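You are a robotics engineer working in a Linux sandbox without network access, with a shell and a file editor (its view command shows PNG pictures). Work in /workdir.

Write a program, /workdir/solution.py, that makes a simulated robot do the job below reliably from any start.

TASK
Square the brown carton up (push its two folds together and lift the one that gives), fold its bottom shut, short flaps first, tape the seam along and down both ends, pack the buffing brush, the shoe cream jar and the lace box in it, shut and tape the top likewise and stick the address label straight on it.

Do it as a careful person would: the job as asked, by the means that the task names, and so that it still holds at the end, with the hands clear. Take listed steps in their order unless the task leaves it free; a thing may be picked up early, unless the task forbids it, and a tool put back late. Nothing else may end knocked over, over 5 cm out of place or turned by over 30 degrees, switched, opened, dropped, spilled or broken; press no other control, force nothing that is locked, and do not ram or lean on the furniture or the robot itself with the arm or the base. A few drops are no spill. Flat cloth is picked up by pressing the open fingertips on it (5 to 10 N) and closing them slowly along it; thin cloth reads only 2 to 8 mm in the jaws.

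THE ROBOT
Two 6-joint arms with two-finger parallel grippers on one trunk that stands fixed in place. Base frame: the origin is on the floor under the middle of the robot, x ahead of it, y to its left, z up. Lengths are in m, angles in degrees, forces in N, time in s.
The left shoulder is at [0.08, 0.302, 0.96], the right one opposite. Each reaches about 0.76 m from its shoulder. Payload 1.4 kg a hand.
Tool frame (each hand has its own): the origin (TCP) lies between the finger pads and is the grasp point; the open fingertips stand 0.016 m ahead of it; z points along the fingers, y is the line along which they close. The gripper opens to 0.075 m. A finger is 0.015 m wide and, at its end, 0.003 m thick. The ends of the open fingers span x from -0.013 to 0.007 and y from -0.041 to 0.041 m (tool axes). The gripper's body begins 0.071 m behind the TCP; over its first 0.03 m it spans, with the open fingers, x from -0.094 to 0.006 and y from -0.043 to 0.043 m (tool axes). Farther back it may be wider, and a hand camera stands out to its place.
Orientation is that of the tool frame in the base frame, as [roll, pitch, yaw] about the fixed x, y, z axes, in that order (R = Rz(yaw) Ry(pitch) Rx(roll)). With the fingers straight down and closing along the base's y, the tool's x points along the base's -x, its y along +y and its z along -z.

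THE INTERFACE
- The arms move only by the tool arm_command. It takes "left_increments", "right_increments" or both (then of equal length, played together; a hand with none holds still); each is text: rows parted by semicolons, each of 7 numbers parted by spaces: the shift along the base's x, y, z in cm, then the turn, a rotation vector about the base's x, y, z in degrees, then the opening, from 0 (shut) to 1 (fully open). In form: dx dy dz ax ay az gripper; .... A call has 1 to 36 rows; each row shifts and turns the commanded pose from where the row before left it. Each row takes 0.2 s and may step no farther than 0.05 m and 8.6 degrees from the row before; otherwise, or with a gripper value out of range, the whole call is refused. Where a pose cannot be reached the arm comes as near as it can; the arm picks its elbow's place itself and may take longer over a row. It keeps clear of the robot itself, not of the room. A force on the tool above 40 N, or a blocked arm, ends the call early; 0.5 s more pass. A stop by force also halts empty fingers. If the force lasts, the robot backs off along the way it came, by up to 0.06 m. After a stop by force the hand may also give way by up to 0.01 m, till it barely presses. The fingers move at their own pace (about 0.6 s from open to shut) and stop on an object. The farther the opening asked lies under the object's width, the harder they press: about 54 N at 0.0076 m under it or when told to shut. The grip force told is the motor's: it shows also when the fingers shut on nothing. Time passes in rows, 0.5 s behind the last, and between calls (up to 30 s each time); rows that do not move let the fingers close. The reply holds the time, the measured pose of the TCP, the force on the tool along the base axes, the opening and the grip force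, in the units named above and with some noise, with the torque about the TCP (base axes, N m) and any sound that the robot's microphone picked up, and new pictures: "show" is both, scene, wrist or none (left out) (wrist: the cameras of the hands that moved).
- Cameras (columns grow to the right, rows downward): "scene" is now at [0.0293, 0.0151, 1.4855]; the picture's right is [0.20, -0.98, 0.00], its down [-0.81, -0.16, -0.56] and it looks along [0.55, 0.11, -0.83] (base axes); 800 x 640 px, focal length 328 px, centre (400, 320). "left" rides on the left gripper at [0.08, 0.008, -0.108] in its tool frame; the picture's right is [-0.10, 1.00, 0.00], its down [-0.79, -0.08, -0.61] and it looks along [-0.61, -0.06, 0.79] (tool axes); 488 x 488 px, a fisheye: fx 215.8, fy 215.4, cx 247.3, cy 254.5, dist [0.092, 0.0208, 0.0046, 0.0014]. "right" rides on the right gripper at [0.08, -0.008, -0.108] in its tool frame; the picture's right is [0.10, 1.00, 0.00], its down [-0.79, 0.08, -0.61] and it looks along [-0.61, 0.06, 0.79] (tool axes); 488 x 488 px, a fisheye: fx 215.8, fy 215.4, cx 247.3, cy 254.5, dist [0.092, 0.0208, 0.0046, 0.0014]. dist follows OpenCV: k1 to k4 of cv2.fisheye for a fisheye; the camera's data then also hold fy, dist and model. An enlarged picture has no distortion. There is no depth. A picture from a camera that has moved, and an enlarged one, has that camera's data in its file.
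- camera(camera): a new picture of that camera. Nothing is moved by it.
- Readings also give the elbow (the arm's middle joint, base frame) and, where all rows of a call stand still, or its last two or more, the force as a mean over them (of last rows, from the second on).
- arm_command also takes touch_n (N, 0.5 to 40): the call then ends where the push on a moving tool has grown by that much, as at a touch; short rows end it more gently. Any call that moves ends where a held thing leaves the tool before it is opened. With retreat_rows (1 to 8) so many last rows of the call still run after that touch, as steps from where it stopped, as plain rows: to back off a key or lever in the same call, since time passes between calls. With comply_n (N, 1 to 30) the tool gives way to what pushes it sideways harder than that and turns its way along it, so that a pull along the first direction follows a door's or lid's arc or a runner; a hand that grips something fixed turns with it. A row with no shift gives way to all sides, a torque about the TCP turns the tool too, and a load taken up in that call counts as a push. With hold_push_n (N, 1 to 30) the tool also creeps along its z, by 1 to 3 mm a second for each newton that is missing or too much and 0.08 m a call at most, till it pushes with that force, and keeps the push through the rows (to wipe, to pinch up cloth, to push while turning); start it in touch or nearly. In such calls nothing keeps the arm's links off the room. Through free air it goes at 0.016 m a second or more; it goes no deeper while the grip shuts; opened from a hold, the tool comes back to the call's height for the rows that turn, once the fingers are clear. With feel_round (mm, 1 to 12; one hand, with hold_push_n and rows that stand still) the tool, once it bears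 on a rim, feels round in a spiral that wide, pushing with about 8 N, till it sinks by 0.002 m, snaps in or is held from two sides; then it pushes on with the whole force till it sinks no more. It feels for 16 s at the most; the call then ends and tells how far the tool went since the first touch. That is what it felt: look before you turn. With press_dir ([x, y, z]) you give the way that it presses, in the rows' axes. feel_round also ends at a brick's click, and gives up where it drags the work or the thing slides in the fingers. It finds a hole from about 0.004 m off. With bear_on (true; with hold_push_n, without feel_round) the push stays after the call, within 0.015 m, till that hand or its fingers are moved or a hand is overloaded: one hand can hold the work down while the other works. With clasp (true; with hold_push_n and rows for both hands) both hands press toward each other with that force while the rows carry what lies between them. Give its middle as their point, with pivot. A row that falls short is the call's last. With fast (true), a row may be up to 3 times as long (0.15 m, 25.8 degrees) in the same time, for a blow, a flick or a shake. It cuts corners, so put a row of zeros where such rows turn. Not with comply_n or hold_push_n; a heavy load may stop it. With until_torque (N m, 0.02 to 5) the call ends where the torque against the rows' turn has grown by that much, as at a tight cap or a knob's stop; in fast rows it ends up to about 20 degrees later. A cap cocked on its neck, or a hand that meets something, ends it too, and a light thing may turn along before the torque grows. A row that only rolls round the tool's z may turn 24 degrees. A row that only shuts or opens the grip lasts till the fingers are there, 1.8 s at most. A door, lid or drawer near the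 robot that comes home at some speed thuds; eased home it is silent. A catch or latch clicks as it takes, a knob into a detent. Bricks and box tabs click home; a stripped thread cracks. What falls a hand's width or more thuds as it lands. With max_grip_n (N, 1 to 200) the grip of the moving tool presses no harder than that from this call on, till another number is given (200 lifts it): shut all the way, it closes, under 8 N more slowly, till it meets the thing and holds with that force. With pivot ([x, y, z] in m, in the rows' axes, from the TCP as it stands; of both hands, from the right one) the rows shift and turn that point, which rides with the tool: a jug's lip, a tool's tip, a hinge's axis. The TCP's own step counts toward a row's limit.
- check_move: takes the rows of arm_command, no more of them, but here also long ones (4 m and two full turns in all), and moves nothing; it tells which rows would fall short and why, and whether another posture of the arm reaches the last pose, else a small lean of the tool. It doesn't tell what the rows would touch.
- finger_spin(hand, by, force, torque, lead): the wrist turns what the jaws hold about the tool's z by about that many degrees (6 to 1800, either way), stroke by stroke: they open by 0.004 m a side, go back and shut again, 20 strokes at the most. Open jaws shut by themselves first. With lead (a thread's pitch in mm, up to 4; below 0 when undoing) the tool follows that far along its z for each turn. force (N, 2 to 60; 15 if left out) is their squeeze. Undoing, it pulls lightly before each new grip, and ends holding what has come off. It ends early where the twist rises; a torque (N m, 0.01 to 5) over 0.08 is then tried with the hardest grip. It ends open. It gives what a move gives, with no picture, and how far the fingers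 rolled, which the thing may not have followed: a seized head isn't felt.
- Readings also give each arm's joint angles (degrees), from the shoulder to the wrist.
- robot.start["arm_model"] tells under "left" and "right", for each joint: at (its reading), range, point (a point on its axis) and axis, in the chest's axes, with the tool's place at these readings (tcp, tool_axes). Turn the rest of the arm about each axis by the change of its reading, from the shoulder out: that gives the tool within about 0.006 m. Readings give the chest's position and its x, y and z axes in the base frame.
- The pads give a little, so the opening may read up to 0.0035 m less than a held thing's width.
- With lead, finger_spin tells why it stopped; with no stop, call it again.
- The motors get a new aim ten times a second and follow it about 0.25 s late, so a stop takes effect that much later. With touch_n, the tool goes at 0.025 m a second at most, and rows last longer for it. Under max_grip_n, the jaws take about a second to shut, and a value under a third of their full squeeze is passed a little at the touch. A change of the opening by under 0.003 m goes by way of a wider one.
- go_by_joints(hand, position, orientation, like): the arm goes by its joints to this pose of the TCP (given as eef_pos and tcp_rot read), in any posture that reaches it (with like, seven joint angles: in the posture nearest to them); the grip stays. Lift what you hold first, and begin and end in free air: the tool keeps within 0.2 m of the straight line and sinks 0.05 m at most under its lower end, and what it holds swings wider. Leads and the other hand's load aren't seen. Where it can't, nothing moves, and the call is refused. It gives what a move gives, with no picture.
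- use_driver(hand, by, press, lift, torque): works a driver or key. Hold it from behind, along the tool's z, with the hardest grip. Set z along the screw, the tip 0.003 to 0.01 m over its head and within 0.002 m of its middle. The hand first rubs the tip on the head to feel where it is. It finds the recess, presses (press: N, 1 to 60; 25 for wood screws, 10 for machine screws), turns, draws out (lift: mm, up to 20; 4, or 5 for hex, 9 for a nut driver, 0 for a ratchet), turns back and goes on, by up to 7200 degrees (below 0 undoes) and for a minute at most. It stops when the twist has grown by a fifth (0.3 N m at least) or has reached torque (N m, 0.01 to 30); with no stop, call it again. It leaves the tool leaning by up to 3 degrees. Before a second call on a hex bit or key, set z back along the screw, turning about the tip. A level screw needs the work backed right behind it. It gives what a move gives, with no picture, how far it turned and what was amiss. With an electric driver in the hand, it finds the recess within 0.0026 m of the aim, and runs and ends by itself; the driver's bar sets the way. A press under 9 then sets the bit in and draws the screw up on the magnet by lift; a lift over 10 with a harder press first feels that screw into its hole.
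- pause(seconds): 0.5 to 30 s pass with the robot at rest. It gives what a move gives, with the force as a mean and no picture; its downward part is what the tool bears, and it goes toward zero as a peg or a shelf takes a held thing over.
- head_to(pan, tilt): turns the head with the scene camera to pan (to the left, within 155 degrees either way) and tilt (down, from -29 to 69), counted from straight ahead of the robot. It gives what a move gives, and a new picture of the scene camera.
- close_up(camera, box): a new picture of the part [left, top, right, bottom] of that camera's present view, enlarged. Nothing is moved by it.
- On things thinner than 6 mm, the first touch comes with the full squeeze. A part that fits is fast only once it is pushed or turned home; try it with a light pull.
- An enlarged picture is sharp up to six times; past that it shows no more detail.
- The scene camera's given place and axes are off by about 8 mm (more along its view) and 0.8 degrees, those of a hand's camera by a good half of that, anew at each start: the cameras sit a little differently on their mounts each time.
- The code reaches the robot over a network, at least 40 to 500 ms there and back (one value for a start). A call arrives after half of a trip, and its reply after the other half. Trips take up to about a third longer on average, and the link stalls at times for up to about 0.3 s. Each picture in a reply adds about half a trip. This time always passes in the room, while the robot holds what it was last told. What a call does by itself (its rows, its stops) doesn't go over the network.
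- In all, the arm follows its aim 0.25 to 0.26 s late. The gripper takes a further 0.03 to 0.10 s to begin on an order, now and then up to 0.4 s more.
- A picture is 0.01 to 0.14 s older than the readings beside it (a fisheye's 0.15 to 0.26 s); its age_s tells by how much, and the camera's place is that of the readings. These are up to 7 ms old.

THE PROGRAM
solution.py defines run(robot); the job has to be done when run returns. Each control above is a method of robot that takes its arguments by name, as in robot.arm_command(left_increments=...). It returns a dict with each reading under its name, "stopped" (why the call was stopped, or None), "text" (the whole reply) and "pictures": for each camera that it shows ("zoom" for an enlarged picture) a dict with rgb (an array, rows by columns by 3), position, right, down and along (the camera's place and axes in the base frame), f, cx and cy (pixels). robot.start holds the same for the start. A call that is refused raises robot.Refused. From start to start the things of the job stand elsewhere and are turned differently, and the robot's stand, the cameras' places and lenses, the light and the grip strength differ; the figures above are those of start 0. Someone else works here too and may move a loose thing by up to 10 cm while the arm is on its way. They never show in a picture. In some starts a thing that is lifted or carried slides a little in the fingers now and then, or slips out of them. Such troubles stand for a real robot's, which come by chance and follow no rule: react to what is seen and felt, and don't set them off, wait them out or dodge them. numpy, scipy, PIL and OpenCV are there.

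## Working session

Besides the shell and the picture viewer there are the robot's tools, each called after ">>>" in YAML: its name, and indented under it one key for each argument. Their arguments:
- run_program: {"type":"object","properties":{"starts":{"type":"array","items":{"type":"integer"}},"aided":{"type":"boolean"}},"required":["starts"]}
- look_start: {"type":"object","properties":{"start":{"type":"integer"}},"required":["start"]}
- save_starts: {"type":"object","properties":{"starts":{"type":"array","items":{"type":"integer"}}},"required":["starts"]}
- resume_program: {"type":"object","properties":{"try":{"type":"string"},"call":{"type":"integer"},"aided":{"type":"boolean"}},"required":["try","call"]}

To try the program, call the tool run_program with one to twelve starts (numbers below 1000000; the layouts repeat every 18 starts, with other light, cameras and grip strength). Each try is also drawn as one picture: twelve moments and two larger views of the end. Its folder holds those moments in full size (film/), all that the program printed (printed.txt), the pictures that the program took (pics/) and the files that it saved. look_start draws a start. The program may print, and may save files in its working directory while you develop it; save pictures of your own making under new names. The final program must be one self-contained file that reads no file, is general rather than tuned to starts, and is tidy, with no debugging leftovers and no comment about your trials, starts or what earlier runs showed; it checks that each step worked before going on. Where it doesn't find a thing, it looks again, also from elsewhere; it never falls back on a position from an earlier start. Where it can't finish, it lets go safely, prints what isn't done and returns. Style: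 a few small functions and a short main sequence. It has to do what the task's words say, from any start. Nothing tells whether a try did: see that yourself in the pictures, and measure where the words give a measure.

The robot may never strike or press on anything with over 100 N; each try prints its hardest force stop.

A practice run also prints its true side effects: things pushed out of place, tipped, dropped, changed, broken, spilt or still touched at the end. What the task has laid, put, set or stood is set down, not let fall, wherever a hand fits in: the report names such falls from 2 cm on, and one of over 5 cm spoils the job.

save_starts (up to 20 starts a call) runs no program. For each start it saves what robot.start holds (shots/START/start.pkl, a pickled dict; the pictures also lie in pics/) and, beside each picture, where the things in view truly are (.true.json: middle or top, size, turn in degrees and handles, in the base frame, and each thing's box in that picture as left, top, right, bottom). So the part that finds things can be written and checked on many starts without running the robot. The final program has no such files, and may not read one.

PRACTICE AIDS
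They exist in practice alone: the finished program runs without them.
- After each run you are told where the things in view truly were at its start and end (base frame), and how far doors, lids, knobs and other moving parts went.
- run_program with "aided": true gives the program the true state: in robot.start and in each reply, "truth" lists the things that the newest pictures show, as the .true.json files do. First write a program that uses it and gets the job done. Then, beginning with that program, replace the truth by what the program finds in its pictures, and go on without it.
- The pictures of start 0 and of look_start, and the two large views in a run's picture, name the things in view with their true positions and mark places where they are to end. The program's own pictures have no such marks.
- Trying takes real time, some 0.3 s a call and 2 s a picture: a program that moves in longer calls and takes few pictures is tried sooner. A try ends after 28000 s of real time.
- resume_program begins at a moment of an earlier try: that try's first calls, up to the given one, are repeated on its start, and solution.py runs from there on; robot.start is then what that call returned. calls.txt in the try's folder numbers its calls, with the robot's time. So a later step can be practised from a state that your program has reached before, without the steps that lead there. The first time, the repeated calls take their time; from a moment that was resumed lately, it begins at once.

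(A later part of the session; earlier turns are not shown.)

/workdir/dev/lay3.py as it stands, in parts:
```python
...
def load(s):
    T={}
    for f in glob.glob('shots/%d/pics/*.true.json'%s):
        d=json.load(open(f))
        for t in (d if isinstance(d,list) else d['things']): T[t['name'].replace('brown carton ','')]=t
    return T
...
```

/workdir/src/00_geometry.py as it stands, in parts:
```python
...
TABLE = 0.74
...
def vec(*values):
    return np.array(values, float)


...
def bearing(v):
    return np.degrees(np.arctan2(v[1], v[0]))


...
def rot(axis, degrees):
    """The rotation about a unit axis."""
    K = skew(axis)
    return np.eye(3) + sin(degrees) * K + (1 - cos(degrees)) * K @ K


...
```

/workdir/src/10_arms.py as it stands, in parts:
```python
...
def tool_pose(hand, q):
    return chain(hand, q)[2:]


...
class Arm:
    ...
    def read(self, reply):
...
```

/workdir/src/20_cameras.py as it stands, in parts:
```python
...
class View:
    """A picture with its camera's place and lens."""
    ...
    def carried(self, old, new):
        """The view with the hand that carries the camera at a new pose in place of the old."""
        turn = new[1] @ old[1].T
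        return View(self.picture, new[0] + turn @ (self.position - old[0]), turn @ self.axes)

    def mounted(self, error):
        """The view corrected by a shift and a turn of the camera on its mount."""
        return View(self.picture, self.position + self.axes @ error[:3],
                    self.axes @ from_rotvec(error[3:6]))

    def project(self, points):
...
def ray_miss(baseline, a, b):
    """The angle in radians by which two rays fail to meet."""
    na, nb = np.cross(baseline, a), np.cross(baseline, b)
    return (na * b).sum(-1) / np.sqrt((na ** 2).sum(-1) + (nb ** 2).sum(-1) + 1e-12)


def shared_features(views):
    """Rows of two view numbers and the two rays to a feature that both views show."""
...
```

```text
truly, at the start (base frame, m): brown carton middle [0.387, 0.06, 0.742], turned -90.0 degrees; buffing brush middle [0.393, 0.254, 0.757], turned 100.0 degrees; brown carton inside top [0.342, 0.06, 0.818], turned -90.0 degrees; shoe cream jar middle [0.425, -0.432, 0.76], turned 83.0 degrees; lace box middle [0.283, 0.348, 0.752], turned 100.0 degrees; address label middle [0.482, 0.285, 0.815], turned -90.0 degrees; brown carton back bottom flap middle [0.298, -0.09, 0.751], turned to 0.0 degrees (shut 90.0, open 0.0); label feeder middle [0.508, 0.285, 0.777], turned -90.0 degrees; brown carton back wall middle [0.387, -0.09, 0.751], turned to 178.0 degrees (shut 90.0, open 0.0); brown carton front bottom flap middle [0.298, 0.06, 0.742], turned to 0.0 degrees (shut 90.0, open 0.0); brown carton left bottom flap middle [0.302, 0.095, 0.748], turned to 0.0 degrees (shut 90.0, open 0.0); brown carton left wall middle [0.387, 0.095, 0.748], turned to 2.0 degrees (shut 90.0, open 0.0); brown carton back top flap middle [0.476, -0.09, 0.751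], turned to 0.0 degrees (shut 90.0, open 0.0); brown carton left top flap middle [0.472, 0.095, 0.748], turned to 0.0 degrees (shut 90.0, open 0.0); brown carton front top flap middle [0.476, 0.06, 0.742], turned to 0.0 degrees (shut 90.0, open 0.0); red tape gun middle [0.411, -0.301, 0.769], turned 10.0 degrees
truly, at the end (base frame, m): brown carton middle [0.387, 0.06, 0.742], turned -90.0 degrees; buffing brush middle [0.393, 0.254, 0.757], turned 100.0 degrees; brown carton inside top [0.342, 0.06, 0.818], turned -90.0 degrees; shoe cream jar middle [0.425, -0.432, 0.76], turned 83.0 degrees; lace box middle [0.283, 0.348, 0.752], turned 100.0 degrees; address label middle [0.482, 0.285, 0.815], turned -90.0 degrees; red tape gun middle [0.411, -0.301, 0.769], turned 10.0 degrees; label feeder middle [0.508, 0.285, 0.777], turned -90.0 degrees; brown carton right bottom flap middle [0.302, -0.125, 0.744], turned to 0.1 degrees (shut 90.0, open 0.0); brown carton right wall middle [0.387, -0.125, 0.744], turned to 2.0 degrees (shut 90.0, open 0.0); brown carton left bottom flap middle [0.302, 0.095, 0.748], turned to 0.0 degrees (shut 90.0, open 0.0); brown carton back bottom flap middle [0.298, -0.09, 0.751], turned to 0.0 degrees (shut 90.0, open 0.0); brown carton back wall middle [0.387, -0.09, 0.751], turned to 178.0 degrees (shut 90.0, open 0.0); brown carton left wall middle [0.387, 0.095, 0.748], turned to 2.0 degrees (shut 90.0, open 0.0); brown carton front bottom flap middle [0.298, 0.06, 0.742], turned to 0.1 degrees (shut 90.0, open 0.0); brown carton left top flap middle [0.471, 0.095, 0.748], turned to 0.0 degrees (shut 90.0, open 0.0)
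truly, parts that move: brown carton back bottom flap turns from 90 (shut) to 0 (open) degrees: 0 at the start, 0 to 0 on the way, 0 at the end; brown carton back wall turns from 90 (shut) to 0 (open) degrees: 178 at the start, 178 to 178 on the way, 178 at the end; brown carton front bottom flap turns from 90 (shut) to 0 (open) degrees: 0 at the start, 0 to 0.1 on the way, 0.1 at the end; brown carton left bottom flap turns from 90 (shut) to 0 (open) degrees: 0 at the start, 0 to 0 on the way, 0 at the end; brown carton left wall turns from 90 (shut) to 0 (open) degrees: 2 at the start, 2 to 2 on the way, 2 at the end; brown carton back top flap turns from 90 (shut) to 0 (open) degrees: 0 at the start, 0 to 0 on the way, 0 at the end; brown carton left top flap turns from 90 (shut) to 0 (open) degrees: 0 at the start, 0 to 0 on the way, 0 at the end; brown carton front top flap turns from 90 (shut) to 0 (open) degrees: 0 at the start, 0 to 0 on the way, -0 at the end

start 13: the program ran to its end; ended at 153 s after 83 calls; force stops 0; side effects: none; picture: runs/070_start13/film.png
truly, at the start (base frame, m): buffing brush middle [0.346, 0.162, 0.757], turned 52.0 degrees; brown carton inside top [0.35, -0.024, 0.818], turned -93.0 degrees; shoe cream jar middle [0.3, -0.527, 0.76], turned -60.0 degrees; lace box middle [0.329, 0.315, 0.752], turned 134.0 degrees; address label middle [0.496, 0.193, 0.815], turned -94.0 degrees; brown carton back bottom flap middle [0.298, -0.172, 0.751], turned to 0.0 degrees (shut 90.0, open 0.0); brown carton back wall middle [0.387, -0.176, 0.751], turned to 178.0 degrees (shut 90.0, open 0.0); brown carton left bottom flap middle [0.311, 0.013, 0.748], turned to 0.0 degrees (shut 90.0, open 0.0); brown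 carton front bottom flap middle [0.306, -0.022, 0.742], turned to 0.0 degrees (shut 90.0, open 0.0); brown carton left wall middle [0.396, 0.009, 0.748], turned to 2.0 degrees (shut 90.0, open 0.0); brown carton back top flap middle [0.475, -0.181, 0.751], turned to 0.0 degrees (shut 90.0, open 0.0); label feeder middle [0.522, 0.191, 0.777], turned -94.0 degrees; brown carton front top flap middle [0.483, -0.031, 0.742], turned to 0.0 degrees (shut 90.0, open 0.0); brown carton left top flap middle [0.481, 0.004, 0.748], turned to 0.0 degrees (shut 90.0, open 0.0); red tape gun middle [0.443, -0.365, 0.769], turned 15.0 degrees; leaflet middle [0.729, -0.075, 0.873], turned -91.0 degrees
truly, at the end (base frame, m): brown carton middle [0.379, -0.024, 0.742], turned -86.0 degrees; buffing brush middle [0.346, 0.162, 0.757], turned 52.0 degrees; brown carton inside top [0.334, -0.027, 0.818], turned -86.0 degrees; shoe cream jar middle [0.3, -0.527, 0.76], turned -60.0 degrees; lace box middle [0.329, 0.315, 0.752], turned 134.0 degrees; address label middle [0.496, 0.193, 0.815], turned -94.0 degrees; red tape gun middle [0.443, -0.365, 0.769], turned 15.0 degrees; brown carton back bottom flap middle [0.3, -0.18, 0.751], turned to 0.0 degrees (shut 90.0, open 0.0); brown carton back wall middle [0.389, -0.174, 0.751], turned to 178.0 degrees (shut 90.0, open 0.0); brown carton back top flap middle [0.478, -0.168, 0.751], turned to 0.0 degrees (shut 90.0, open 0.0); label feeder middle [0.522, 0.191, 0.777], turned -94.0 degrees; brown carton front bottom flap middle [0.29, -0.03, 0.742], turned to 0.1 degrees (shut 90.0, open 0.0); brown carton left bottom flap middle [0.292, 0.005, 0.748], turned to 0.0 degrees (shut 90.0, open 0.0); brown carton left wall middle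 [0.376, 0.011, 0.748], turned to 2.0 degrees (shut 90.0, open 0.0); brown carton left top flap middle [0.461, 0.016, 0.748], turned to 0.0 degrees (shut 90.0, open 0.0); brown carton front top flap middle [0.467, -0.018, 0.742], turned to -0.0 degrees (shut 90.0, open 0.0)
truly, parts that move: brown carton back bottom flap turns from 90 (shut) to 0 (open) degrees: 0 at the start, 0 to 0 on the way, 0 at the end; brown carton back wall turns from 90 (shut) to 0 (open) degrees: 178 at the start, 178 to 178 on the way, 178 at the end; brown carton left bottom flap turns from 90 (shut) to 0 (open) degrees: 0 at the start, 0 to 0 on the way, 0 at the end; brown carton front bottom flap turns from 90 (shut) to 0 (open) degrees: 0 at the start, 0 to 0.1 on the way, 0.1 at the end; brown carton left wall turns from 90 (shut) to 0 (open) degrees: 2 at the start, 2 to 2 on the way, 2 at the end; brown carton back top flap turns from 90 (shut) to 0 (open) degrees: 0 at the start, 0 to 0 on the way, 0 at the end; brown carton front top flap turns from 90 (shut) to 0 (open) degrees: 0 at the start, 0 to 0 on the way, -0 at the end; brown carton left top flap turns from 90 (shut) to 0 (open) degrees: 0 at the start, 0 to 0 on the way, 0 at the end

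start 14: the program ran to its end; ended at 163 s after 83 calls; force stops 0; side effects: none; picture: runs/070_start14/film.png
truly, at the start (base frame, m): buffing brush middle [0.392, 0.166, 0.757], turned -3.0 degrees; brown carton inside top [0.372, -0.023, 0.818], turned -85.0 degrees; shoe cream jar middle [0.402, -0.534, 0.76], turned -166.0 degrees; lace box middle [0.396, 0.291, 0.752], turned 132.0 degrees; address label middle [0.518, 0.237, 0.815], turned -98.0 degrees; brown carton back bottom flap middle [0.341, -0.176, 0.751], turned to 0.0 degrees (shut 90.0, open 0.0); brown carton front bottom flap middle [0.328, -0.027, 0.742], turned to 0.0 degrees (shut 90.0, open 0.0); brown carton left bottom flap middle [0.329, 0.009, 0.748], turned to 0.0 degrees (shut 90.0, open 0.0); brown carton back wall middle [0.429, -0.169, 0.751], turned to 178.0 degrees (shut 90.0, open 0.0); brown carton left wall middle [0.413, 0.016, 0.748], turned to 2.0 degrees (shut 90.0, open 0.0); brown carton back top flap middle [0.518, -0.161, 0.751], turned to 0.0 degrees (shut 90.0, open 0.0); brown carton front top flap middle [0.505, -0.012, 0.742], turned to 0.0 degrees (shut 90.0, open 0.0); brown carton left top flap middle [0.498, 0.023, 0.748], turned to 0.0 degrees (shut 90.0, open 0.0); label feeder middle [0.543, 0.233, 0.777], turned -98.0 degrees; red tape gun middle [0.556, -0.381, 0.769], turned 8.0 degrees; leaflet middle [0.736, -0.05, 0.873], turned -89.0 degrees
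truly, at the end (base frame, m): brown carton middle [0.425, -0.022, 0.742], turned -93.0 degrees; buffing brush middle [0.392, 0.166, 0.757], turned -3.0 degrees; brown carton inside top [0.381, -0.02, 0.818], turned -93.0 degrees; shoe cream jar middle [0.402, -0.534, 0.76], turned -166.0 degrees; lace box middle [0.396, 0.291, 0.752], turned 132.0 degrees; address label middle [0.518, 0.237, 0.815], turned -98.0 degrees; brown carton back bottom flap middle [0.329, -0.168, 0.751], turned to 0.0 degrees (shut 90.0, open 0.0); brown carton back wall middle [0.418, -0.172, 0.751], turned to 178.0 degrees (shut 90.0, open 0.0); label feeder middle [0.543, 0.233, 0.777], turned -98.0 degrees; brown carton back top flap middle [0.507, -0.176, 0.751], turned to 0.0 degrees (shut 90.0, open 0.0); red tape gun middle [0.556, -0.381, 0.769], turned 8.0 degrees; brown carton left bottom flap middle [0.342, 0.017, 0.748], turned to 0.0 degrees (shut 90.0, open 0.0); brown carton front bottom flap middle [0.336, -0.018, 0.742], turned to 0.1 degrees (shut 90.0, open 0.0); brown carton left wall middle [0.427, 0.013, 0.748], turned to 2.0 degrees (shut 90.0, open 0.0); brown carton left top flap middle [0.512, 0.009, 0.748], turned to 0.0 degrees (shut 90.0, open 0.0); brown carton front top flap middle [0.514, -0.027, 0.742], turned to 0.0 degrees (shut 90.0, open 0.0)
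truly, parts that move: brown carton back bottom flap turns from 90 (shut) to 0 (open) degrees: 0 at the start, 0 to 0 on the way, 0 at the end; brown carton front bottom flap turns from 90 (shut) to 0 (open) degrees: 0 at the start, 0 to 0.1 on the way, 0.1 at the end; brown carton left bottom flap turns from 90 (shut) to 0 (open) degrees: 0 at the start, 0 to 0 on the way, 0 at the end; brown carton back wall turns from 90 (shut) to 0 (open) degrees: 178 at the start, 178 to 178 on the way, 178 at the end; brown carton left wall turns from 90 (shut) to 0 (open) degrees: 2 at the start, 2 to 2 on the way, 2 at the end; brown carton back top flap turns from 90 (shut) to 0 (open) degrees: 0 at the start, 0 to 0 on the way, 0 at the end; brown carton front top flap turns from 90 (shut) to 0 (open) degrees: 0 at the start, 0 to 0 on the way, 0 at the end; brown carton left top flap turns from 90 (shut) to 0 (open) degrees: 0 at the start, 0 to 0 on the way, 0 at the end

start 15: the program ran to its end; ended at 154 s after 83 calls; force stops 0; side effects: none; picture: runs/070_start15/film.png
truly, at the start (base frame, m): brown carton middle [0.463, 0.07, 0.742], turned -26.0 degrees; buffing brush middle [0.447, 0.332, 0.757], turned 1.0 degrees; brown carton inside top [0.444, 0.03, 0.818], turned -26.0 degrees; shoe cream jar middle [0.499, -0.302, 0.76], turned 28.0 degrees; lace box middle [0.495, 0.421, 0.752], turned -110.0 degrees; address label middle [0.639, 0.336, 0.815], turned -112.0 degrees; brown carton left bottom flap middle [0.395, 0.009, 0.748], turned to 0.0 degrees (shut 90.0, open 0.0); brown carton front bottom flap middle [0.425, -0.01, 0.742], turned to 0.0 degrees (shut 90.0, open 0.0); brown carton left wall middle [0.431, 0.086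, 0.748], turned to 2.0 degrees (shut 90.0, open 0.0); red tape gun middle [0.5, -0.176, 0.769], turned 4.0 degrees; brown carton back bottom flap middle [0.56, -0.074, 0.751], turned to 0.0 degrees (shut 90.0, open 0.0); brown carton left top flap middle [0.468, 0.162, 0.748], turned to 0.0 degrees (shut 90.0, open 0.0); brown carton front top flap middle [0.501, 0.151, 0.742], turned to 0.0 degrees (shut 90.0, open 0.0); brown carton back wall middle [0.598, 0.006, 0.751], turned to 178.0 degrees (shut 90.0, open 0.0); brown carton back top flap middle [0.637, 0.086, 0.751], turned to 0.0 degrees (shut 90.0, open 0.0)
truly, at the end (base frame, m): brown carton middle [0.463, 0.07, 0.742], turned -26.0 degrees; buffing brush middle [0.447, 0.332, 0.757], turned 1.0 degrees; brown carton inside top [0.444, 0.03, 0.819], turned -26.0 degrees; shoe cream jar middle [0.499, -0.302, 0.76], turned 28.0 degrees; lace box middle [0.495, 0.421, 0.752], turned -110.0 degrees; address label middle [0.639, 0.336, 0.815], turned -112.0 degrees; brown carton left top flap middle [0.468, 0.162, 0.748], turned to 0.4 degrees (shut 90.0, open 0.0); red tape gun middle [0.499, -0.176, 0.769], turned 4.0 degrees; brown carton front top flap middle [0.501, 0.15, 0.742], turned to 0.0 degrees (shut 90.0, open 0.0); brown carton left wall middle [0.431, 0.085, 0.748], turned to 2.0 degrees (shut 90.0, open 0.0); brown carton left bottom flap middle [0.394, 0.009, 0.748], turned to 0.0 degrees (shut 90.0, open 0.0); label feeder middle [0.663, 0.326, 0.777], turned -112.0 degrees; brown carton front bottom flap middle [0.424, -0.01, 0.742], turned to 0.0 degrees (shut 90.0, open 0.0); brown carton back bottom flap middle [0.56, -0.075, 0.751], turned to 0.5 degrees (shut 90.0, open 0.0)
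truly, parts that move: brown carton left bottom flap turns from 90 (shut) to 0 (open) degrees: 0 at the start, 0 to 0 on the way, 0 at the end; brown carton front bottom flap turns from 90 (shut) to 0 (open) degrees: 0 at the start, 0 to 0 on the way, 0 at the end; brown carton left wall turns from 90 (shut) to 0 (open) degrees: 2 at the start, 2 to 2 on the way, 2 at the end; brown carton back bottom flap turns from 90 (shut) to 0 (open) degrees: 0 at the start, 0 to 0.7 on the way, 0.5 at the end; brown carton left top flap turns from 90 (shut) to 0 (open) degrees: 0 at the start, 0 to 0.4 on the way, 0.4 at the end; brown carton front top flap turns from 90 (shut) to 0 (open) degrees: 0 at the start, 0 to 0 on the way, 0 at the end; brown carton back wall turns from 90 (shut) to 0 (open) degrees: 178 at the start, 178 to 178 on the way, 178 at the end; brown carton back top flap turns from 90 (shut) to 0 (open) degrees: 0 at the start, 0 to 0 on the way, 0 at the end

start 16: the program ran to its end; ended at 155 s after 83 calls; force stops 0; side effects: none; picture: runs/070_start16/film.png
truly, at the start (base frame, m): brown carton middle [0.477, 0.005, 0.742], turned -89.0 degrees; buffing brush middle [0.403, 0.205, 0.757], turned -44.0 degrees; brown carton inside top [0.432, 0.004, 0.818], turned -89.0 degrees; shoe cream jar middle [0.326, -0.48, 0.76], turned -180.0 degrees; lace box middle [0.409, 0.343, 0.752], turned -25.0 degrees; address label middle [0.574, 0.214, 0.815], turned -77.0 degrees; brown carton back bottom flap middle [0.391, -0.147, 0.751], turned to 0.0 degrees (shut 90.0, open 0.0); brown carton front bottom flap middle [0.388, 0.003, 0.742], turned to 0.0 degrees (shut 90.0, open 0.0); brown carton back wall middle [0.48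, -0.145, 0.751], turned to 178.0 degrees (shut 90.0, open 0.0); brown carton left bottom flap middle [0.391, 0.038, 0.748], turned to 0.0 degrees (shut 90.0, open 0.0); red tape gun middle [0.439, -0.327, 0.769], turned 10.0 degrees; brown carton left wall middle [0.476, 0.04, 0.748], turned to 2.0 degrees (shut 90.0, open 0.0); brown carton back top flap middle [0.568, -0.144, 0.751], turned to 0.0 degrees (shut 90.0, open 0.0); brown carton front top flap middle [0.566, 0.006, 0.742], turned to 0.0 degrees (shut 90.0, open 0.0); brown carton left top flap middle [0.561, 0.041, 0.748], turned to 0.0 degrees (shut 90.0, open 0.0); leaflet middle [0.744, -0.145, 0.873], turned -93.0 degrees
truly, at the end (base frame, m): brown carton middle [0.48, 0.003, 0.742], turned -92.0 degrees; buffing brush middle [0.403, 0.205, 0.757], turned -44.0 degrees; brown carton inside top [0.436, 0.005, 0.818], turned -92.0 degrees; shoe cream jar middle [0.326, -0.48, 0.76], turned -180.0 degrees; lace box middle [0.409, 0.343, 0.752], turned -25.0 degrees; address label middle [0.574, 0.214, 0.815], turned -77.0 degrees; red tape gun middle [0.439, -0.327, 0.769], turned 10.0 degrees; brown carton back bottom flap middle [0.387, -0.144, 0.751], turned to 0.4 degrees (shut 90.0, open 0.0); brown carton back wall middle [0.475, -0.147, 0.751], turned to 178.0 degrees (shut 90.0, open 0.0); label feeder middle [0.599, 0.22, 0.777], turned -77.0 degrees; brown carton left bottom flap middle [0.396, 0.041, 0.748], turned to 0.3 degrees (shut 90.0, open 0.0); brown carton back top flap middle [0.564, -0.15, 0.751], turned to 0.0 degrees (shut 90.0, open 0.0); brown carton front bottom flap middle [0.391, 0.006, 0.742], turned to 0.1 degrees (shut 90.0, open 0.0); brown carton left wall middle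 [0.481, 0.038, 0.748], turned to 2.0 degrees (shut 90.0, open 0.0)
truly, parts that move: brown carton back bottom flap turns from 90 (shut) to 0 (open) degrees: 0 at the start, 0 to 0.4 on the way, 0.4 at the end; brown carton front bottom flap turns from 90 (shut) to 0 (open) degrees: 0 at the start, 0 to 0.1 on the way, 0.1 at the end; brown carton back wall turns from 90 (shut) to 0 (open) degrees: 178 at the start, 178 to 178 on the way, 178 at the end; brown carton left bottom flap turns from 90 (shut) to 0 (open) degrees: 0 at the start, 0 to 0.3 on the way, 0.3 at the end; brown carton left wall turns from 90 (shut) to 0 (open) degrees: 2 at the start, 2 to 2 on the way, 2 at the end; brown carton back top flap turns from 90 (shut) to 0 (open) degrees: 0 at the start, 0 to 0 on the way, 0 at the end; brown carton front top flap turns from 90 (shut) to 0 (open) degrees: 0 at the start, 0 to 0 on the way, 0 at the end; brown carton left top flap turns from 90 (shut) to 0 (open) degrees: 0 at the start, 0 to 0 on the way, 0 at the end

start 17: the program ran to its end; ended at 148 s after 83 calls; force stops 0; side effects: none; picture: runs/070_start17/film.png
truly, at the start (base frame, m): brown carton middle [0.386, 0.05, 0.742], turned -85.0 degrees; buffing brush middle [0.378, 0.246, 0.757], turned -26.0 degrees; brown carton inside top [0.342, 0.046, 0.818], turned -85.0 degrees; shoe cream jar middle [0.493, -0.418, 0.76], turned -149.0 degrees; lace box middle [0.432, 0.375, 0.752], turned 83.0 degrees; address label middle [0.54, 0.295, 0.815], turned -59.0 degrees; brown carton back bottom flap middle [0.312, -0.108, 0.751], turned to 0.0 degrees (shut 90.0, open 0.0); brown carton front bottom flap middle [0.298, 0.042, 0.742], turned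 to 0.0 degrees (shut 90.0, open 0.0); brown carton left bottom flap middle [0.298, 0.077, 0.748], turned to 0.0 degrees (shut 90.0, open 0.0); brown carton left wall middle [0.383, 0.085, 0.748], turned to 2.0 degrees (shut 90.0, open 0.0); brown carton back wall middle [0.4, -0.099, 0.751], turned to 178.0 degrees (shut 90.0, open 0.0); brown carton left top flap middle [0.467, 0.093, 0.748], turned to 0.0 degrees (shut 90.0, open 0.0); brown carton front top flap middle [0.475, 0.059, 0.742], turned to 0.0 degrees (shut 90.0, open 0.0); brown carton back top flap middle [0.489, -0.091, 0.751], turned to 0.0 degrees (shut 90.0, open 0.0); label feeder middle [0.562, 0.309, 0.777], turned -59.0 degrees; red tape gun middle [0.428, -0.276, 0.769], turned 9.0 degrees
truly, at the end (base frame, m): brown carton middle [0.392, 0.049, 0.742], turned -90.0 degrees; buffing brush middle [0.378, 0.246, 0.757], turned -26.0 degrees; brown carton inside top [0.347, 0.049, 0.818], turned -90.0 degrees; shoe cream jar middle [0.493, -0.418, 0.76], turned -149.0 degrees; lace box middle [0.432, 0.375, 0.752], turned 83.0 degrees; address label middle [0.54, 0.295, 0.815], turned -59.0 degrees; red tape gun middle [0.428, -0.277, 0.769], turned 9.0 degrees; brown carton right bottom flap middle [0.306, -0.136, 0.744], turned to 0.1 degrees (shut 90.0, open 0.0); brown carton right wall middle [0.391, -0.136, 0.744], turned to 2.0 degrees (shut 90.0, open 0.0); brown carton back bottom flap middle [0.303, -0.1, 0.751], turned to 0.0 degrees (shut 90.0, open 0.0); brown carton back wall middle [0.391, -0.101, 0.751], turned to 178.0 degrees (shut 90.0, open 0.0); brown carton left bottom flap middle [0.307, 0.085, 0.748], turned to 0.0 degrees (shut 90.0, open 0.0); label feeder middle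 [0.562, 0.309, 0.777], turned -59.0 degrees; brown carton left wall middle [0.392, 0.084, 0.748], turned to 2.0 degrees (shut 90.0, open 0.0); brown carton front bottom flap middle [0.303, 0.05, 0.742], turned to 0.1 degrees (shut 90.0, open 0.0); brown carton back top flap middle [0.48, -0.101, 0.751], turned to 0.0 degrees (shut 90.0, open 0.0)
truly, parts that move: brown carton back bottom flap turns from 90 (shut) to 0 (open) degrees: 0 at the start, 0 to 0 on the way, 0 at the end; brown carton front bottom flap turns from 90 (shut) to 0 (open) degrees: 0 at the start, 0 to 0.1 on the way, 0.1 at the end; brown carton left bottom flap turns from 90 (shut) to 0 (open) degrees: 0 at the start, 0 to 0 on the way, 0 at the end; brown carton left wall turns from 90 (shut) to 0 (open) degrees: 2 at the start, 2 to 2 on the way, 2 at the end; brown carton back wall turns from 90 (shut) to 0 (open) degrees: 178 at the start, 178 to 178 on the way, 178 at the end; brown carton left top flap turns from 90 (shut) to 0 (open) degrees: 0 at the start, 0 to 0 on the way, 0 at the end; brown carton front top flap turns from 90 (shut) to 0 (open) degrees: 0 at the start, 0 to 0 on the way, 0 at the end; brown carton back top flap turns from 90 (shut) to 0 (open) degrees: 0 at the start, 0 to 0 on the way, 0 at the end
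```

```bash
cd /workdir; for d in runs/070_*; do echo $d $(grep -v 'solve\|left.:\|^ ' $d/log.txt | sed 's/\[[0-9]* t[0-9]*\]//; s/lag \[[^]]*\]//g' | grep -v dragged | tr '\n' ' ' | tr -s ' '); done; grep -h -A4 solve runs/070_start14/log.txt; grep -h solve runs/070_*/log.txt | cut -c1-24 | tr '\n' ' '
```

```text
runs/070_start0 gauge 1021 0.011138975807394869 [0.7379 0.7398 0.7424 0.7449] pressed l [0.449 0.122 0.757] | r [ 0.447 -0.079 0.757] drag [0.4479 0.0219 0.74 ] -19.885165113855443 turned 1.269473106524405 miss [ 0.0143 -0.0002 0. ] real 171.02075600624084
runs/070_start1 gauge 450 0.011677355343013951 [0.7356 0.738 0.7433 0.7484] pressed l [0.431 0.031 0.759] | r [ 0.432 -0.168 0.76 ] drag [ 0.4322 -0.0696 0.74 ] 24.25391972431659 turned -2.558810263519703 miss [ 0.0124 -0.0003 0. ] real 175.59507393836975
runs/070_start10 gauge 810 0.008262575946322182 [0.7408 0.7427 0.746 0.7482] pressed l [0.386 0.034 0.752] | r [ 0.386 -0.164 0.755] drag [ 0.387 -0.065 0.74 ] -0.0 turned 0.0 miss [0.014 0. 0. ] real 198.40909671783447
runs/070_start12 gauge 1027 0.0065352645551740585 [0.7433 0.7448 0.7472 0.7491] pressed l [0.386 0.085 0.753] | r [ 0.386 -0.114 0.756] drag [ 0.387 -0.015 0.74 ] -0.0 turned 0.0 miss [0.015 0. 0. ] real 198.97063398361206
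runs/070_start13 gauge 788 0.005012492296957327 [0.7447 0.7462 0.7489 0.7513] pressed l [ 0.391 -0.002 0.754] | r [ 0.389 -0.199 0.754] drag [ 0.3902 -0.101 0.74 ] -2.862405226111748 turned 6.866578166821136 miss [0.0078 0.002 0. ] real 200.35163140296936
runs/070_start14 gauge 709 0.006334269181033303 [0.7432 0.7447 0.7477 0.7503] pressed l [0.424 0.006 0.752] | r [ 0.425 -0.193 0.757] drag [ 0.4242 -0.093 0.74 ] 4.573921259900861 turned -7.436326486012609 miss [ 0.013 -0.004 0. ] real 183.68153953552246
runs/070_start15 gauge 744 0.006823827256034809 [0.741 0.7435 0.7476 0.7495] pressed l [0.451 0.137 0.754] | r [ 0.449 -0.062 0.755] drag [0.5305 0.0375 0.74 ] 64.46256560936368 turned 0.0 miss [0.0162 0.014 0. ] real 200.48753809928894
runs/070_start16 gauge 1198 0.0003507569740757166 [0.7476 0.7503 0.7534 0.7548] pressed l [0.45 0.029 0.754] | r [ 0.45 -0.171 0.756] drag [ 0.4783 -0.07 0.74 ] 1.1457628381751035 turned -2.8641208398305604 miss [0.0147 0.0029 0. ] real 202.4138560295105
runs/070_start17 gauge 815 0.0021618269177898775 [0.7468 0.7486 0.752 0.7536] pressed l [0.392 0.077 0.752] | r [ 0.39 -0.125 0.755] drag [ 0.3925 -0.024 0.74 ] 5.710593137499643 turned -5.710593137499643 miss [ 0.0135 -0.002 0. ] real 196.10437893867493
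runs/070_start3 gauge 988 0.009282766989389124 [0.74 0.7417 0.7445 0.7462] pressed l [0.447 0.09 0.759] | r [ 0.447 -0.112 0.758] drag [ 0.4492 -0.0113 0.74 ] -18.615692007331038 turned 4.71851569231568 miss [ 0.0112 -0.0003 0. ] real 174.6881878376007
runs/070_start6 gauge 498 0.013909669309429162 [0.7337 0.7369 0.7405 0.746 ] pressed l [0.453 0.095 0.76 ] | r [ 0.45 -0.102 0.757] drag [ 0.5177 -0.0033 0.74 ] 77.34744349944204 turned -0.6866924028054484 miss [0.0179 0.0116 0. ] real 184.7537021636963
runs/070_start7 gauge 1119 0.0038259929468780207 [0.7459 0.7473 0.7501 0.7525] pressed l [0.412 0.131 0.754] | r [ 0.412 -0.07 0.756] drag [0.4124 0.03 0.74 ] 1.7183580016554572 turned -4.580763227767205 miss [ 0.0138 -0.001 0. ] real 208.5005123615265
[69 t129] solve 10 s {'scene': array([ 0.0014, -0.0032, -0.0122, -0.6593,  0.3053, -0.9372]), 'left': array([ 0.0006,  0.0035,  0.0017, -0.0959, -0.1193, -0.1034, -0.0999,  0.9669, -0.472 ,  3.2116,  1.2942, -6.4437,  0.0144,  0.0001, -0.0043]), 'right': array([-0.0027, -0.0024,  0.0027, -0.1098, -0.1927, -0.0609, -0.1646,  0.2354, -0.0155, -2.1208, -0.8922,  1.6468, -0.0054,  0.0031, -0.0025])} 8125
[70 t129] gauge 709 0.006334269181033303 [0.7432 0.7447 0.7477 0.7503]
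[79 t154] pressed l [0.424 0.006 0.752] lag [0.6 1.3 0.4] | r [ 0.425 -0.193  0.757] lag [-1.1  0.  -4.7]
[80 t156] dragged l [0.432 0.002 0.752] lag [-5.5  3.2 -0.3] | r [ 0.417 -0.197  0.76 ] lag [-25.1   5.6  -8.5]
[83 t162] drag [ 0.4242 -0.093   0.74  ] 4.573921259900861 turned -7.436326486012609 miss [ 0.013 -0.004  0.   ]
[69 t110] solve 16 s {'s [69 t105] solve 18 s {'s [69 t124] solve 21 s {'s [69 t121] solve 23 s {'s [69 t121] solve 18 s {'s [69 t129] solve 10 s {'s [69 t122] solve 20 s {'s [69 t122] solve 18 s {'s [69 t117] solve 22 s {'s [69 t109] solve 18 s {'s [69 t106] solve 15 s {'s [69 t137] solve 21 s {'s 
```

```bash
cd /workdir; cat > dev/off.py <<'E'
import os,glob,pickle,json,sys,time; os.chdir('/workdir')
for f in sorted(glob.glob('src/*.py')): exec(compile(open(f).read(),f,'exec'))
np.set_printoptions(precision=4,suppress=True,linewidth=200)
def save(im,f='v/a.png'): cv2.imwrite(f,np.ascontiguousarray(im[...,::-1]))
def sheet(ims,cols,w=None,f='v/a.png'):
    if w: ims=[cv2.resize(i,(w,int(i.shape[0]*w/i.shape[1])),interpolation=cv2.INTER_AREA) for i in ims]
    h=max(i.shape[0] for i in ims); w=max(i.shape[1] for i in ims); ims=[np.pad(i,((0,h-i.shape[0]),(0,w-i.shape[1]),(0,0))) for i in ims]; ims+=[ims[0]*0]*(-len(ims)%cols)
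    save(np.vstack([np.hstack(ims[i:i+cols]) for i in range(0,len(ims),cols)]),f)
def survey_of(d):
    S=pickle.load(open(d+'/survey.pkl','rb')); return [View(*v) for v in S['views']],S['truth']
def true_flat(T):
    w=T['back wall']; a=-vec(*w['axis'][:2],0); l=np.cross(Z,a); return vec(*w['pivot'][:2],TABLE)+l*0.185,bearing(a)
RUNS=sorted(glob.glob('runs/070_*'),key=lambda s:int(s.split('start')[1]))
E
cat > /tmp/c1.py <<'E'
exec(open('/workdir/dev/off.py').read())
for d in RUNS:
    V,T=survey_of(d); err,pts=pickle.load(open(d+'/cal.pkl','rb')); c,yaw=true_flat(T); q=(pts-c)@rot(Z,yaw); on=(abs(q[:,0])<0.12)&(abs(q[:,1])<0.18)&(abs(pts[:,2]-0.7525)<0.025); dz=0.7525-np.median(pts[on,2])
    t=T['address label']; F=rot(Z,t['yaw']); q=(pts-t['centre'])@F; lab=(abs(q[:,0])<0.04)&(abs(q[:,1])<0.06)&(abs(q[:,2])<0.03)
    v=V[3]; res=0.0005; g=np.stack(np.meshgrid(np.arange(-120,120),np.arange(-160,160)),-1)*res; P=vec(*t['centre'])+g@F[:,:2].T
    uv=v.project(P).astype(np.float32); im=cv2.remap(v.rgb,uv[...,0],uv[...,1],1).min(2); m=cv2.morphologyEx((im>0.7*np.percentile(im,90)).astype(np.uint8),cv2.MORPH_CLOSE,np.ones((15,15))); m=cv2.morphologyEx(m,cv2.MORPH_OPEN,np.ones((41,41)))
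    r=cv2.minAreaRect(cv2.findNonZero(m)); e=F[:,:2]@((np.array(r[0])-(120,160))*res)
    pl=np.linalg.lstsq(np.c_[pts[on,:2]-c[:2],np.ones(on.sum())],pts[on,2],rcond=None)[0]
    print(d[9:],'dz %.1f'%(dz*1e3),'label n',lab.sum(),'dz %.1f'%(-1e3*np.median(q[lab,2])),'scene err',(e[:2]*1e3).round(1),'size',np.sort(np.array(r[1])*res*1e3).round(1),'mount',(err['scene'][:3]*1e3).round(),'shift',(err['left'][12:]*1e3).round(),(err['right'][12:]*1e3).round(),'j',err['left'][7:10].round(1),err['right'][7:10].round(1))
E
python3 /tmp/c1.py
```

```text
Traceback (most recent call last):
  File "/tmp/c1.py", line 3, in <module>
    V,T=survey_of(d); err,pts=pickle.load(open(d+'/cal.pkl','rb')); c,yaw=true_flat(T); q=(pts-c)@rot(Z,yaw); on=(abs(q[:,0])<0.12)&(abs(q[:,1])<0.18)&(abs(pts[:,2]-0.7525)<0.025); dz=0.7525-np.median(pts[on,2])
                                                                          ~~~~~~~~~^^^
  File "<string>", line 12, in true_flat
KeyError: 'back wall'
```

```bash
cd /workdir; ls runs/070_start0/pics | tail -8; cat >> dev/off.py <<'E'
LAY=pickle.load(open('dev/layouts.pkl','rb'))
def layout(d): return LAY[int(d.split('start')[1])%18]
E
sed -i "s/c,yaw=true_flat(T)/c,yaw=layout(d)['flat']; c=vec(*c,TABLE)/" /tmp/c1.py; python3 /tmp/c1.py
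```

```text
089_zoom.json
089_zoom.png
090_zoom.json
090_zoom.png
091_zoom.json
091_zoom.png
102_scene.json
102_scene.png
start0 dz 11.1 label n 12 dz 0.7 scene err [ 6.6 11.8] size [ 78.3 117.5] mount [  2.  -6. -10.] shift [-4.  1. -4.] [ 4.  3. -3.] j [ 0.8 -0.6 -0.8] [ 0.7  0.6 -0. ]
start1 dz 11.7 label n 15 dz -0.4 scene err [ 8.9 13. ] size [ 79.5 120. ] mount [ -2.  -6. -13.] shift [ 2.  1. -5.] [ 3. -6. -3.] j [ 0.5 -0.5 -0.2] [ 0.2  0.1 -1. ]
start3 dz 9.3 label n 80 dz 5.6 scene err [ 9.5 18. ] size [ 82.  118.5] mount [ 6. -0. -6.] shift [-11.   9.   3.] [17.  4. -6.] j [ 1.  -0.4 -3.8] [ 0.3 -0.1  3.6]
start6 dz 13.9 label n 41 dz 5.6 scene err [ 2.6 13.3] size [79.5 92.5] mount [  5.  -3. -11.] shift [14. 13.  1.] [-7. -2. -7.] j [1.4 0.  1.5] [ 1.3 -1.6 -1.3]
start7 dz 3.8 label n 87 dz 3.7 scene err [3.5 4.1] size [ 77.6 115.8] mount [ 0. -3.  2.] shift [ 4.  3. -2.] [-11.  -3.   2.] j [ 0.  -0.  -0.4] [ 0.6 -0.1 -3.6]
start10 dz 8.3 label n 146 dz 9.0 scene err [-8.1 -1.6] size [ 77.1 114.1] mount [-1. -5. -9.] shift [ 5.  1. -4.] [-3. -2. -2.] j [ 1.4 -0.1  2.6] [0.7 0.8 0.1]
start12 dz 6.5 label n 77 dz 8.0 scene err [0.7 4. ] size [ 77.  114.5] mount [  3.   3. -12.] shift [ 9.  3. -3.] [11.  3. -2.] j [0.8 0.1 0.9] [0.7 0.2 1.6]
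start13 dz 5.0 label n 220 dz 4.6 scene err [-3.1  2.7] size [ 77.  114.5] mount [  1.   3. -10.] shift [5. 3. 0.] [13. -1. -4.] j [ 1.1 -0.1  2.1] [0.6 0.2 3.7]
start14 dz 6.3 label n 185 dz 3.5 scene err [ 4.  10.6] size [ 77.8 116.2] mount [  1.  -3. -12.] shift [14.  0. -4.] [-5.  3. -2.] j [ 1.  -0.5  3.2] [ 0.2 -0.  -2.1]
start15 dz 6.8 label n 34 dz 6.6 scene err [-4.8 10.8] size [ 77.5 115. ] mount [-1.  4. -8.] shift [ 8.  2. -1.] [10. -3. -2.] j [0.5 0.4 3. ] [ 0.8 -0.   2.7]
start16 dz 0.4 label n 236 dz -0.1 scene err [-3.1  1.1] size [ 76.5 115.5] mount [ 1. -3.  3.] shift [-2.  3.  1.] [-7. -2. -0.] j [ 0.5 -0.5  0.6] [ 0.3 -0.8  0.2]
start17 dz 2.2 label n 60 dz 2.2 scene err [-0.9  8.2] size [ 77. 116.] mount [ 1.  2. -0.] shift [-5. -1. -1.] [9. 3. 2.] j [ 0.6 -0.5 -0.4] [0.5 0.3 1.6]
```

```bash
cd /workdir; cat > /tmp/c2.py <<'E'
exec(open('/workdir/dev/off.py').read())
import multiprocessing as mp
def one(d):
    shots=[(c,q,View(p)) for c,q,p in pickle.load(open(d+'/shots.pkl','rb'))]
    rows=shared_features([v for _,_,v in shots])
    for _,_,v in shots: v.picture={**v.picture,'rgb':np.zeros((*v.rgb.shape[:2],0))}
    pickle.dump((rows,[(c,q,v.picture) for c,q,v in shots]),open('/tmp/m_%s.pkl'%d[9:],'wb')); return len(rows)
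cv2.setNumThreads(1)
with mp.Pool(2) as P: print(P.map(one,RUNS))
E
time python3 /tmp/c2.py
cat > /tmp/c3.py <<'E'
exec(open('/workdir/dev/off.py').read())
for d in RUNS:
    rows,S=pickle.load(open('/tmp/m_%s.pkl'%d[9:],'rb')); err,pts=pickle.load(open(d+'/cal.pkl','rb')); views=[]
    for c,q,p in S:
        v=View(p)
        if q is not None: P,R=tool_pose(c,q+err[c][6:12]); v=v.carried(tool_pose(c,q),(P+err[c][12:],R))
        views.append(v.mounted(err[c]))
    i,j=rows[:,:2].astype(int).T; P=np.array([v.position for v in views]); R=np.array([v.axes for v in views])
    m=abs(ray_miss(P[j]-P[i],np.einsum('nij,nj->ni',R[i],rows[:,2:5]),np.einsum('nij,nj->ni',R[j],rows[:,5:])))*1e3
    k=np.array([c[0] for c,_,_ in S]); ty=np.char.add(k[i],k[j])
    print(d[9:],' '.join('%s %d %.1f'%(t,(ty==t).sum(),np.median(m[ty==t])) for t in np.unique(ty)),'f',round(S[0][2]['f']),'| per view',' '.join('%.0f'%np.median(m[(i==n)|(j==n)]) if ((i==n)|(j==n)).any() else '-' for n in range(len(S))))
E
python3 /tmp/c3.py
```

```text
[14166, 12252, 13716, 13832, 13702, 11887, 13368, 13170, 12455, 14145, 13318, 13460]
start0 ll 2658 2.2 ls 1088 1.3 rl 6204 2.1 rr 3070 2.2 rs 1146 1.1 f 328 | per view 1 1 1 1 2 4 2 2 1 2 2 2 2 1 4 3 2 3 2 3 2 2 2 2 3 2 2 2 5 1 1 3
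start1 ll 2147 2.1 ls 973 1.4 rl 4635 3.2 rr 3059 4.3 rs 1438 2.1 f 298 | per view 2 1 2 4 2 5 2 4 2 2 2 2 3 2 3 2 2 5 4 8 2 3 2 4 3 4 5 2 4 3 3 5
start3 ll 2751 2.3 ls 1453 1.0 rl 5372 2.3 rr 2884 3.1 rs 1256 1.6 f 401 | per view 1 1 1 1 2 3 2 3 2 2 2 2 2 2 3 2 2 3 2 3 2 3 2 3 2 2 4 2 3 2 3 3
start6 ll 2671 2.5 ls 1160 1.1 rl 5681 3.2 rr 3041 4.6 rs 1279 1.6 f 316 | per view 1 1 2 2 2 5 2 4 2 3 2 3 3 2 3 2 2 6 5 4 2 3 4 7 3 3 11 2 4 4 3 5
start7 ll 3039 1.6 ls 1544 0.7 rl 5391 1.5 rr 2522 2.0 rs 1206 1.1 f 309 | per view 1 1 1 1 1 1 1 2 1 1 1 2 1 2 3 1 1 2 2 1 2 2 2 2 2 1 2 1 3 1 2 2
start10 ll 1965 1.8 ls 1045 0.9 rl 4481 1.6 rr 3106 1.6 rs 1290 0.7 f 357 | per view 1 1 1 1 1 3 2 2 1 2 2 1 2 2 2 1 1 2 1 1 1 1 1 2 1 2 2 2 3 1 1 3
start12 ll 2538 2.1 ls 1329 0.8 rl 5340 1.6 rr 3041 1.7 rs 1120 0.8 f 403 | per view 1 1 1 1 2 3 1 2 1 1 2 1 2 1 2 1 1 3 1 1 1 2 1 2 2 1 2 2 3 1 1 2
start13 ll 2703 1.9 ls 1184 1.0 rl 5335 1.5 rr 2748 1.6 rs 1200 0.7 f 298 | per view 1 1 1 1 1 2 2 3 1 1 2 1 2 2 3 1 1 2 1 1 1 2 1 2 2 1 2 2 3 1 1 2
start14 ll 1913 2.3 ls 1189 1.0 rl 4861 1.8 rr 3071 1.6 rs 1421 0.8 f 346 | per view 1 1 1 1 1 1 4 3 1 3 2 1 3 2 3 1 2 3 1 1 1 2 1 2 2 1 2 2 4 1 1 2
start15 ll 2708 1.4 ls 1373 0.9 rl 5770 1.4 rr 3040 1.8 rs 1254 0.9 f 342 | per view 1 1 1 1 1 1 1 2 1 1 2 2 2 1 2 1 1 2 1 1 2 2 1 1 2 1 1 1 2 1 2 3
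start16 ll 2553 1.8 ls 1376 1.0 rl 5074 1.7 rr 2758 1.4 rs 1557 0.7 f 400 | per view 1 1 1 1 2 1 2 2 1 1 2 1 2 1 4 1 1 3 1 1 1 2 1 1 2 1 1 2 3 1 1 2
start17 ll 3070 1.3 ls 1198 0.9 rl 5496 1.5 rr 2587 1.9 rs 1109 1.0 f 328 | per view 1 1 1 1 1 3 1 1 1 1 1 1 1 1 3 1 1 2 1 1 1 2 1 2 2 2 1 1 2 2 1 3
real	1m17.755s
user	2m27.979s
sys	0m6.040s
```

```bash
cd /workdir; cat > /tmp/v1.py <<'E'
exec(open('/workdir/dev/off.py').read())
ims=[]
for d in RUNS:
    V,T=survey_of(d); v=V[1]; res=0.0022; g=np.stack(np.meshgrid(np.arange(330,-330,-1),np.arange(380,60,-1)),-1)*res; P=np.dstack([g[...,1],g[...,0],g[...,0]*0+TABLE])
    uv=v.project(P).astype(np.float32); im=cv2.remap(v.rgb,uv[...,0],uv[...,1],1); cv2.putText(im,d[14:],(5,25),0,0.8,(255,255,0),2); ims.append(im)
sheet(ims,3)
V,T=survey_of(RUNS[6]); sheet([V[2].rgb,V[3].rgb],2,f='v/b.png')
E
python3 /tmp/v1.py
```

```text
(no output)
```

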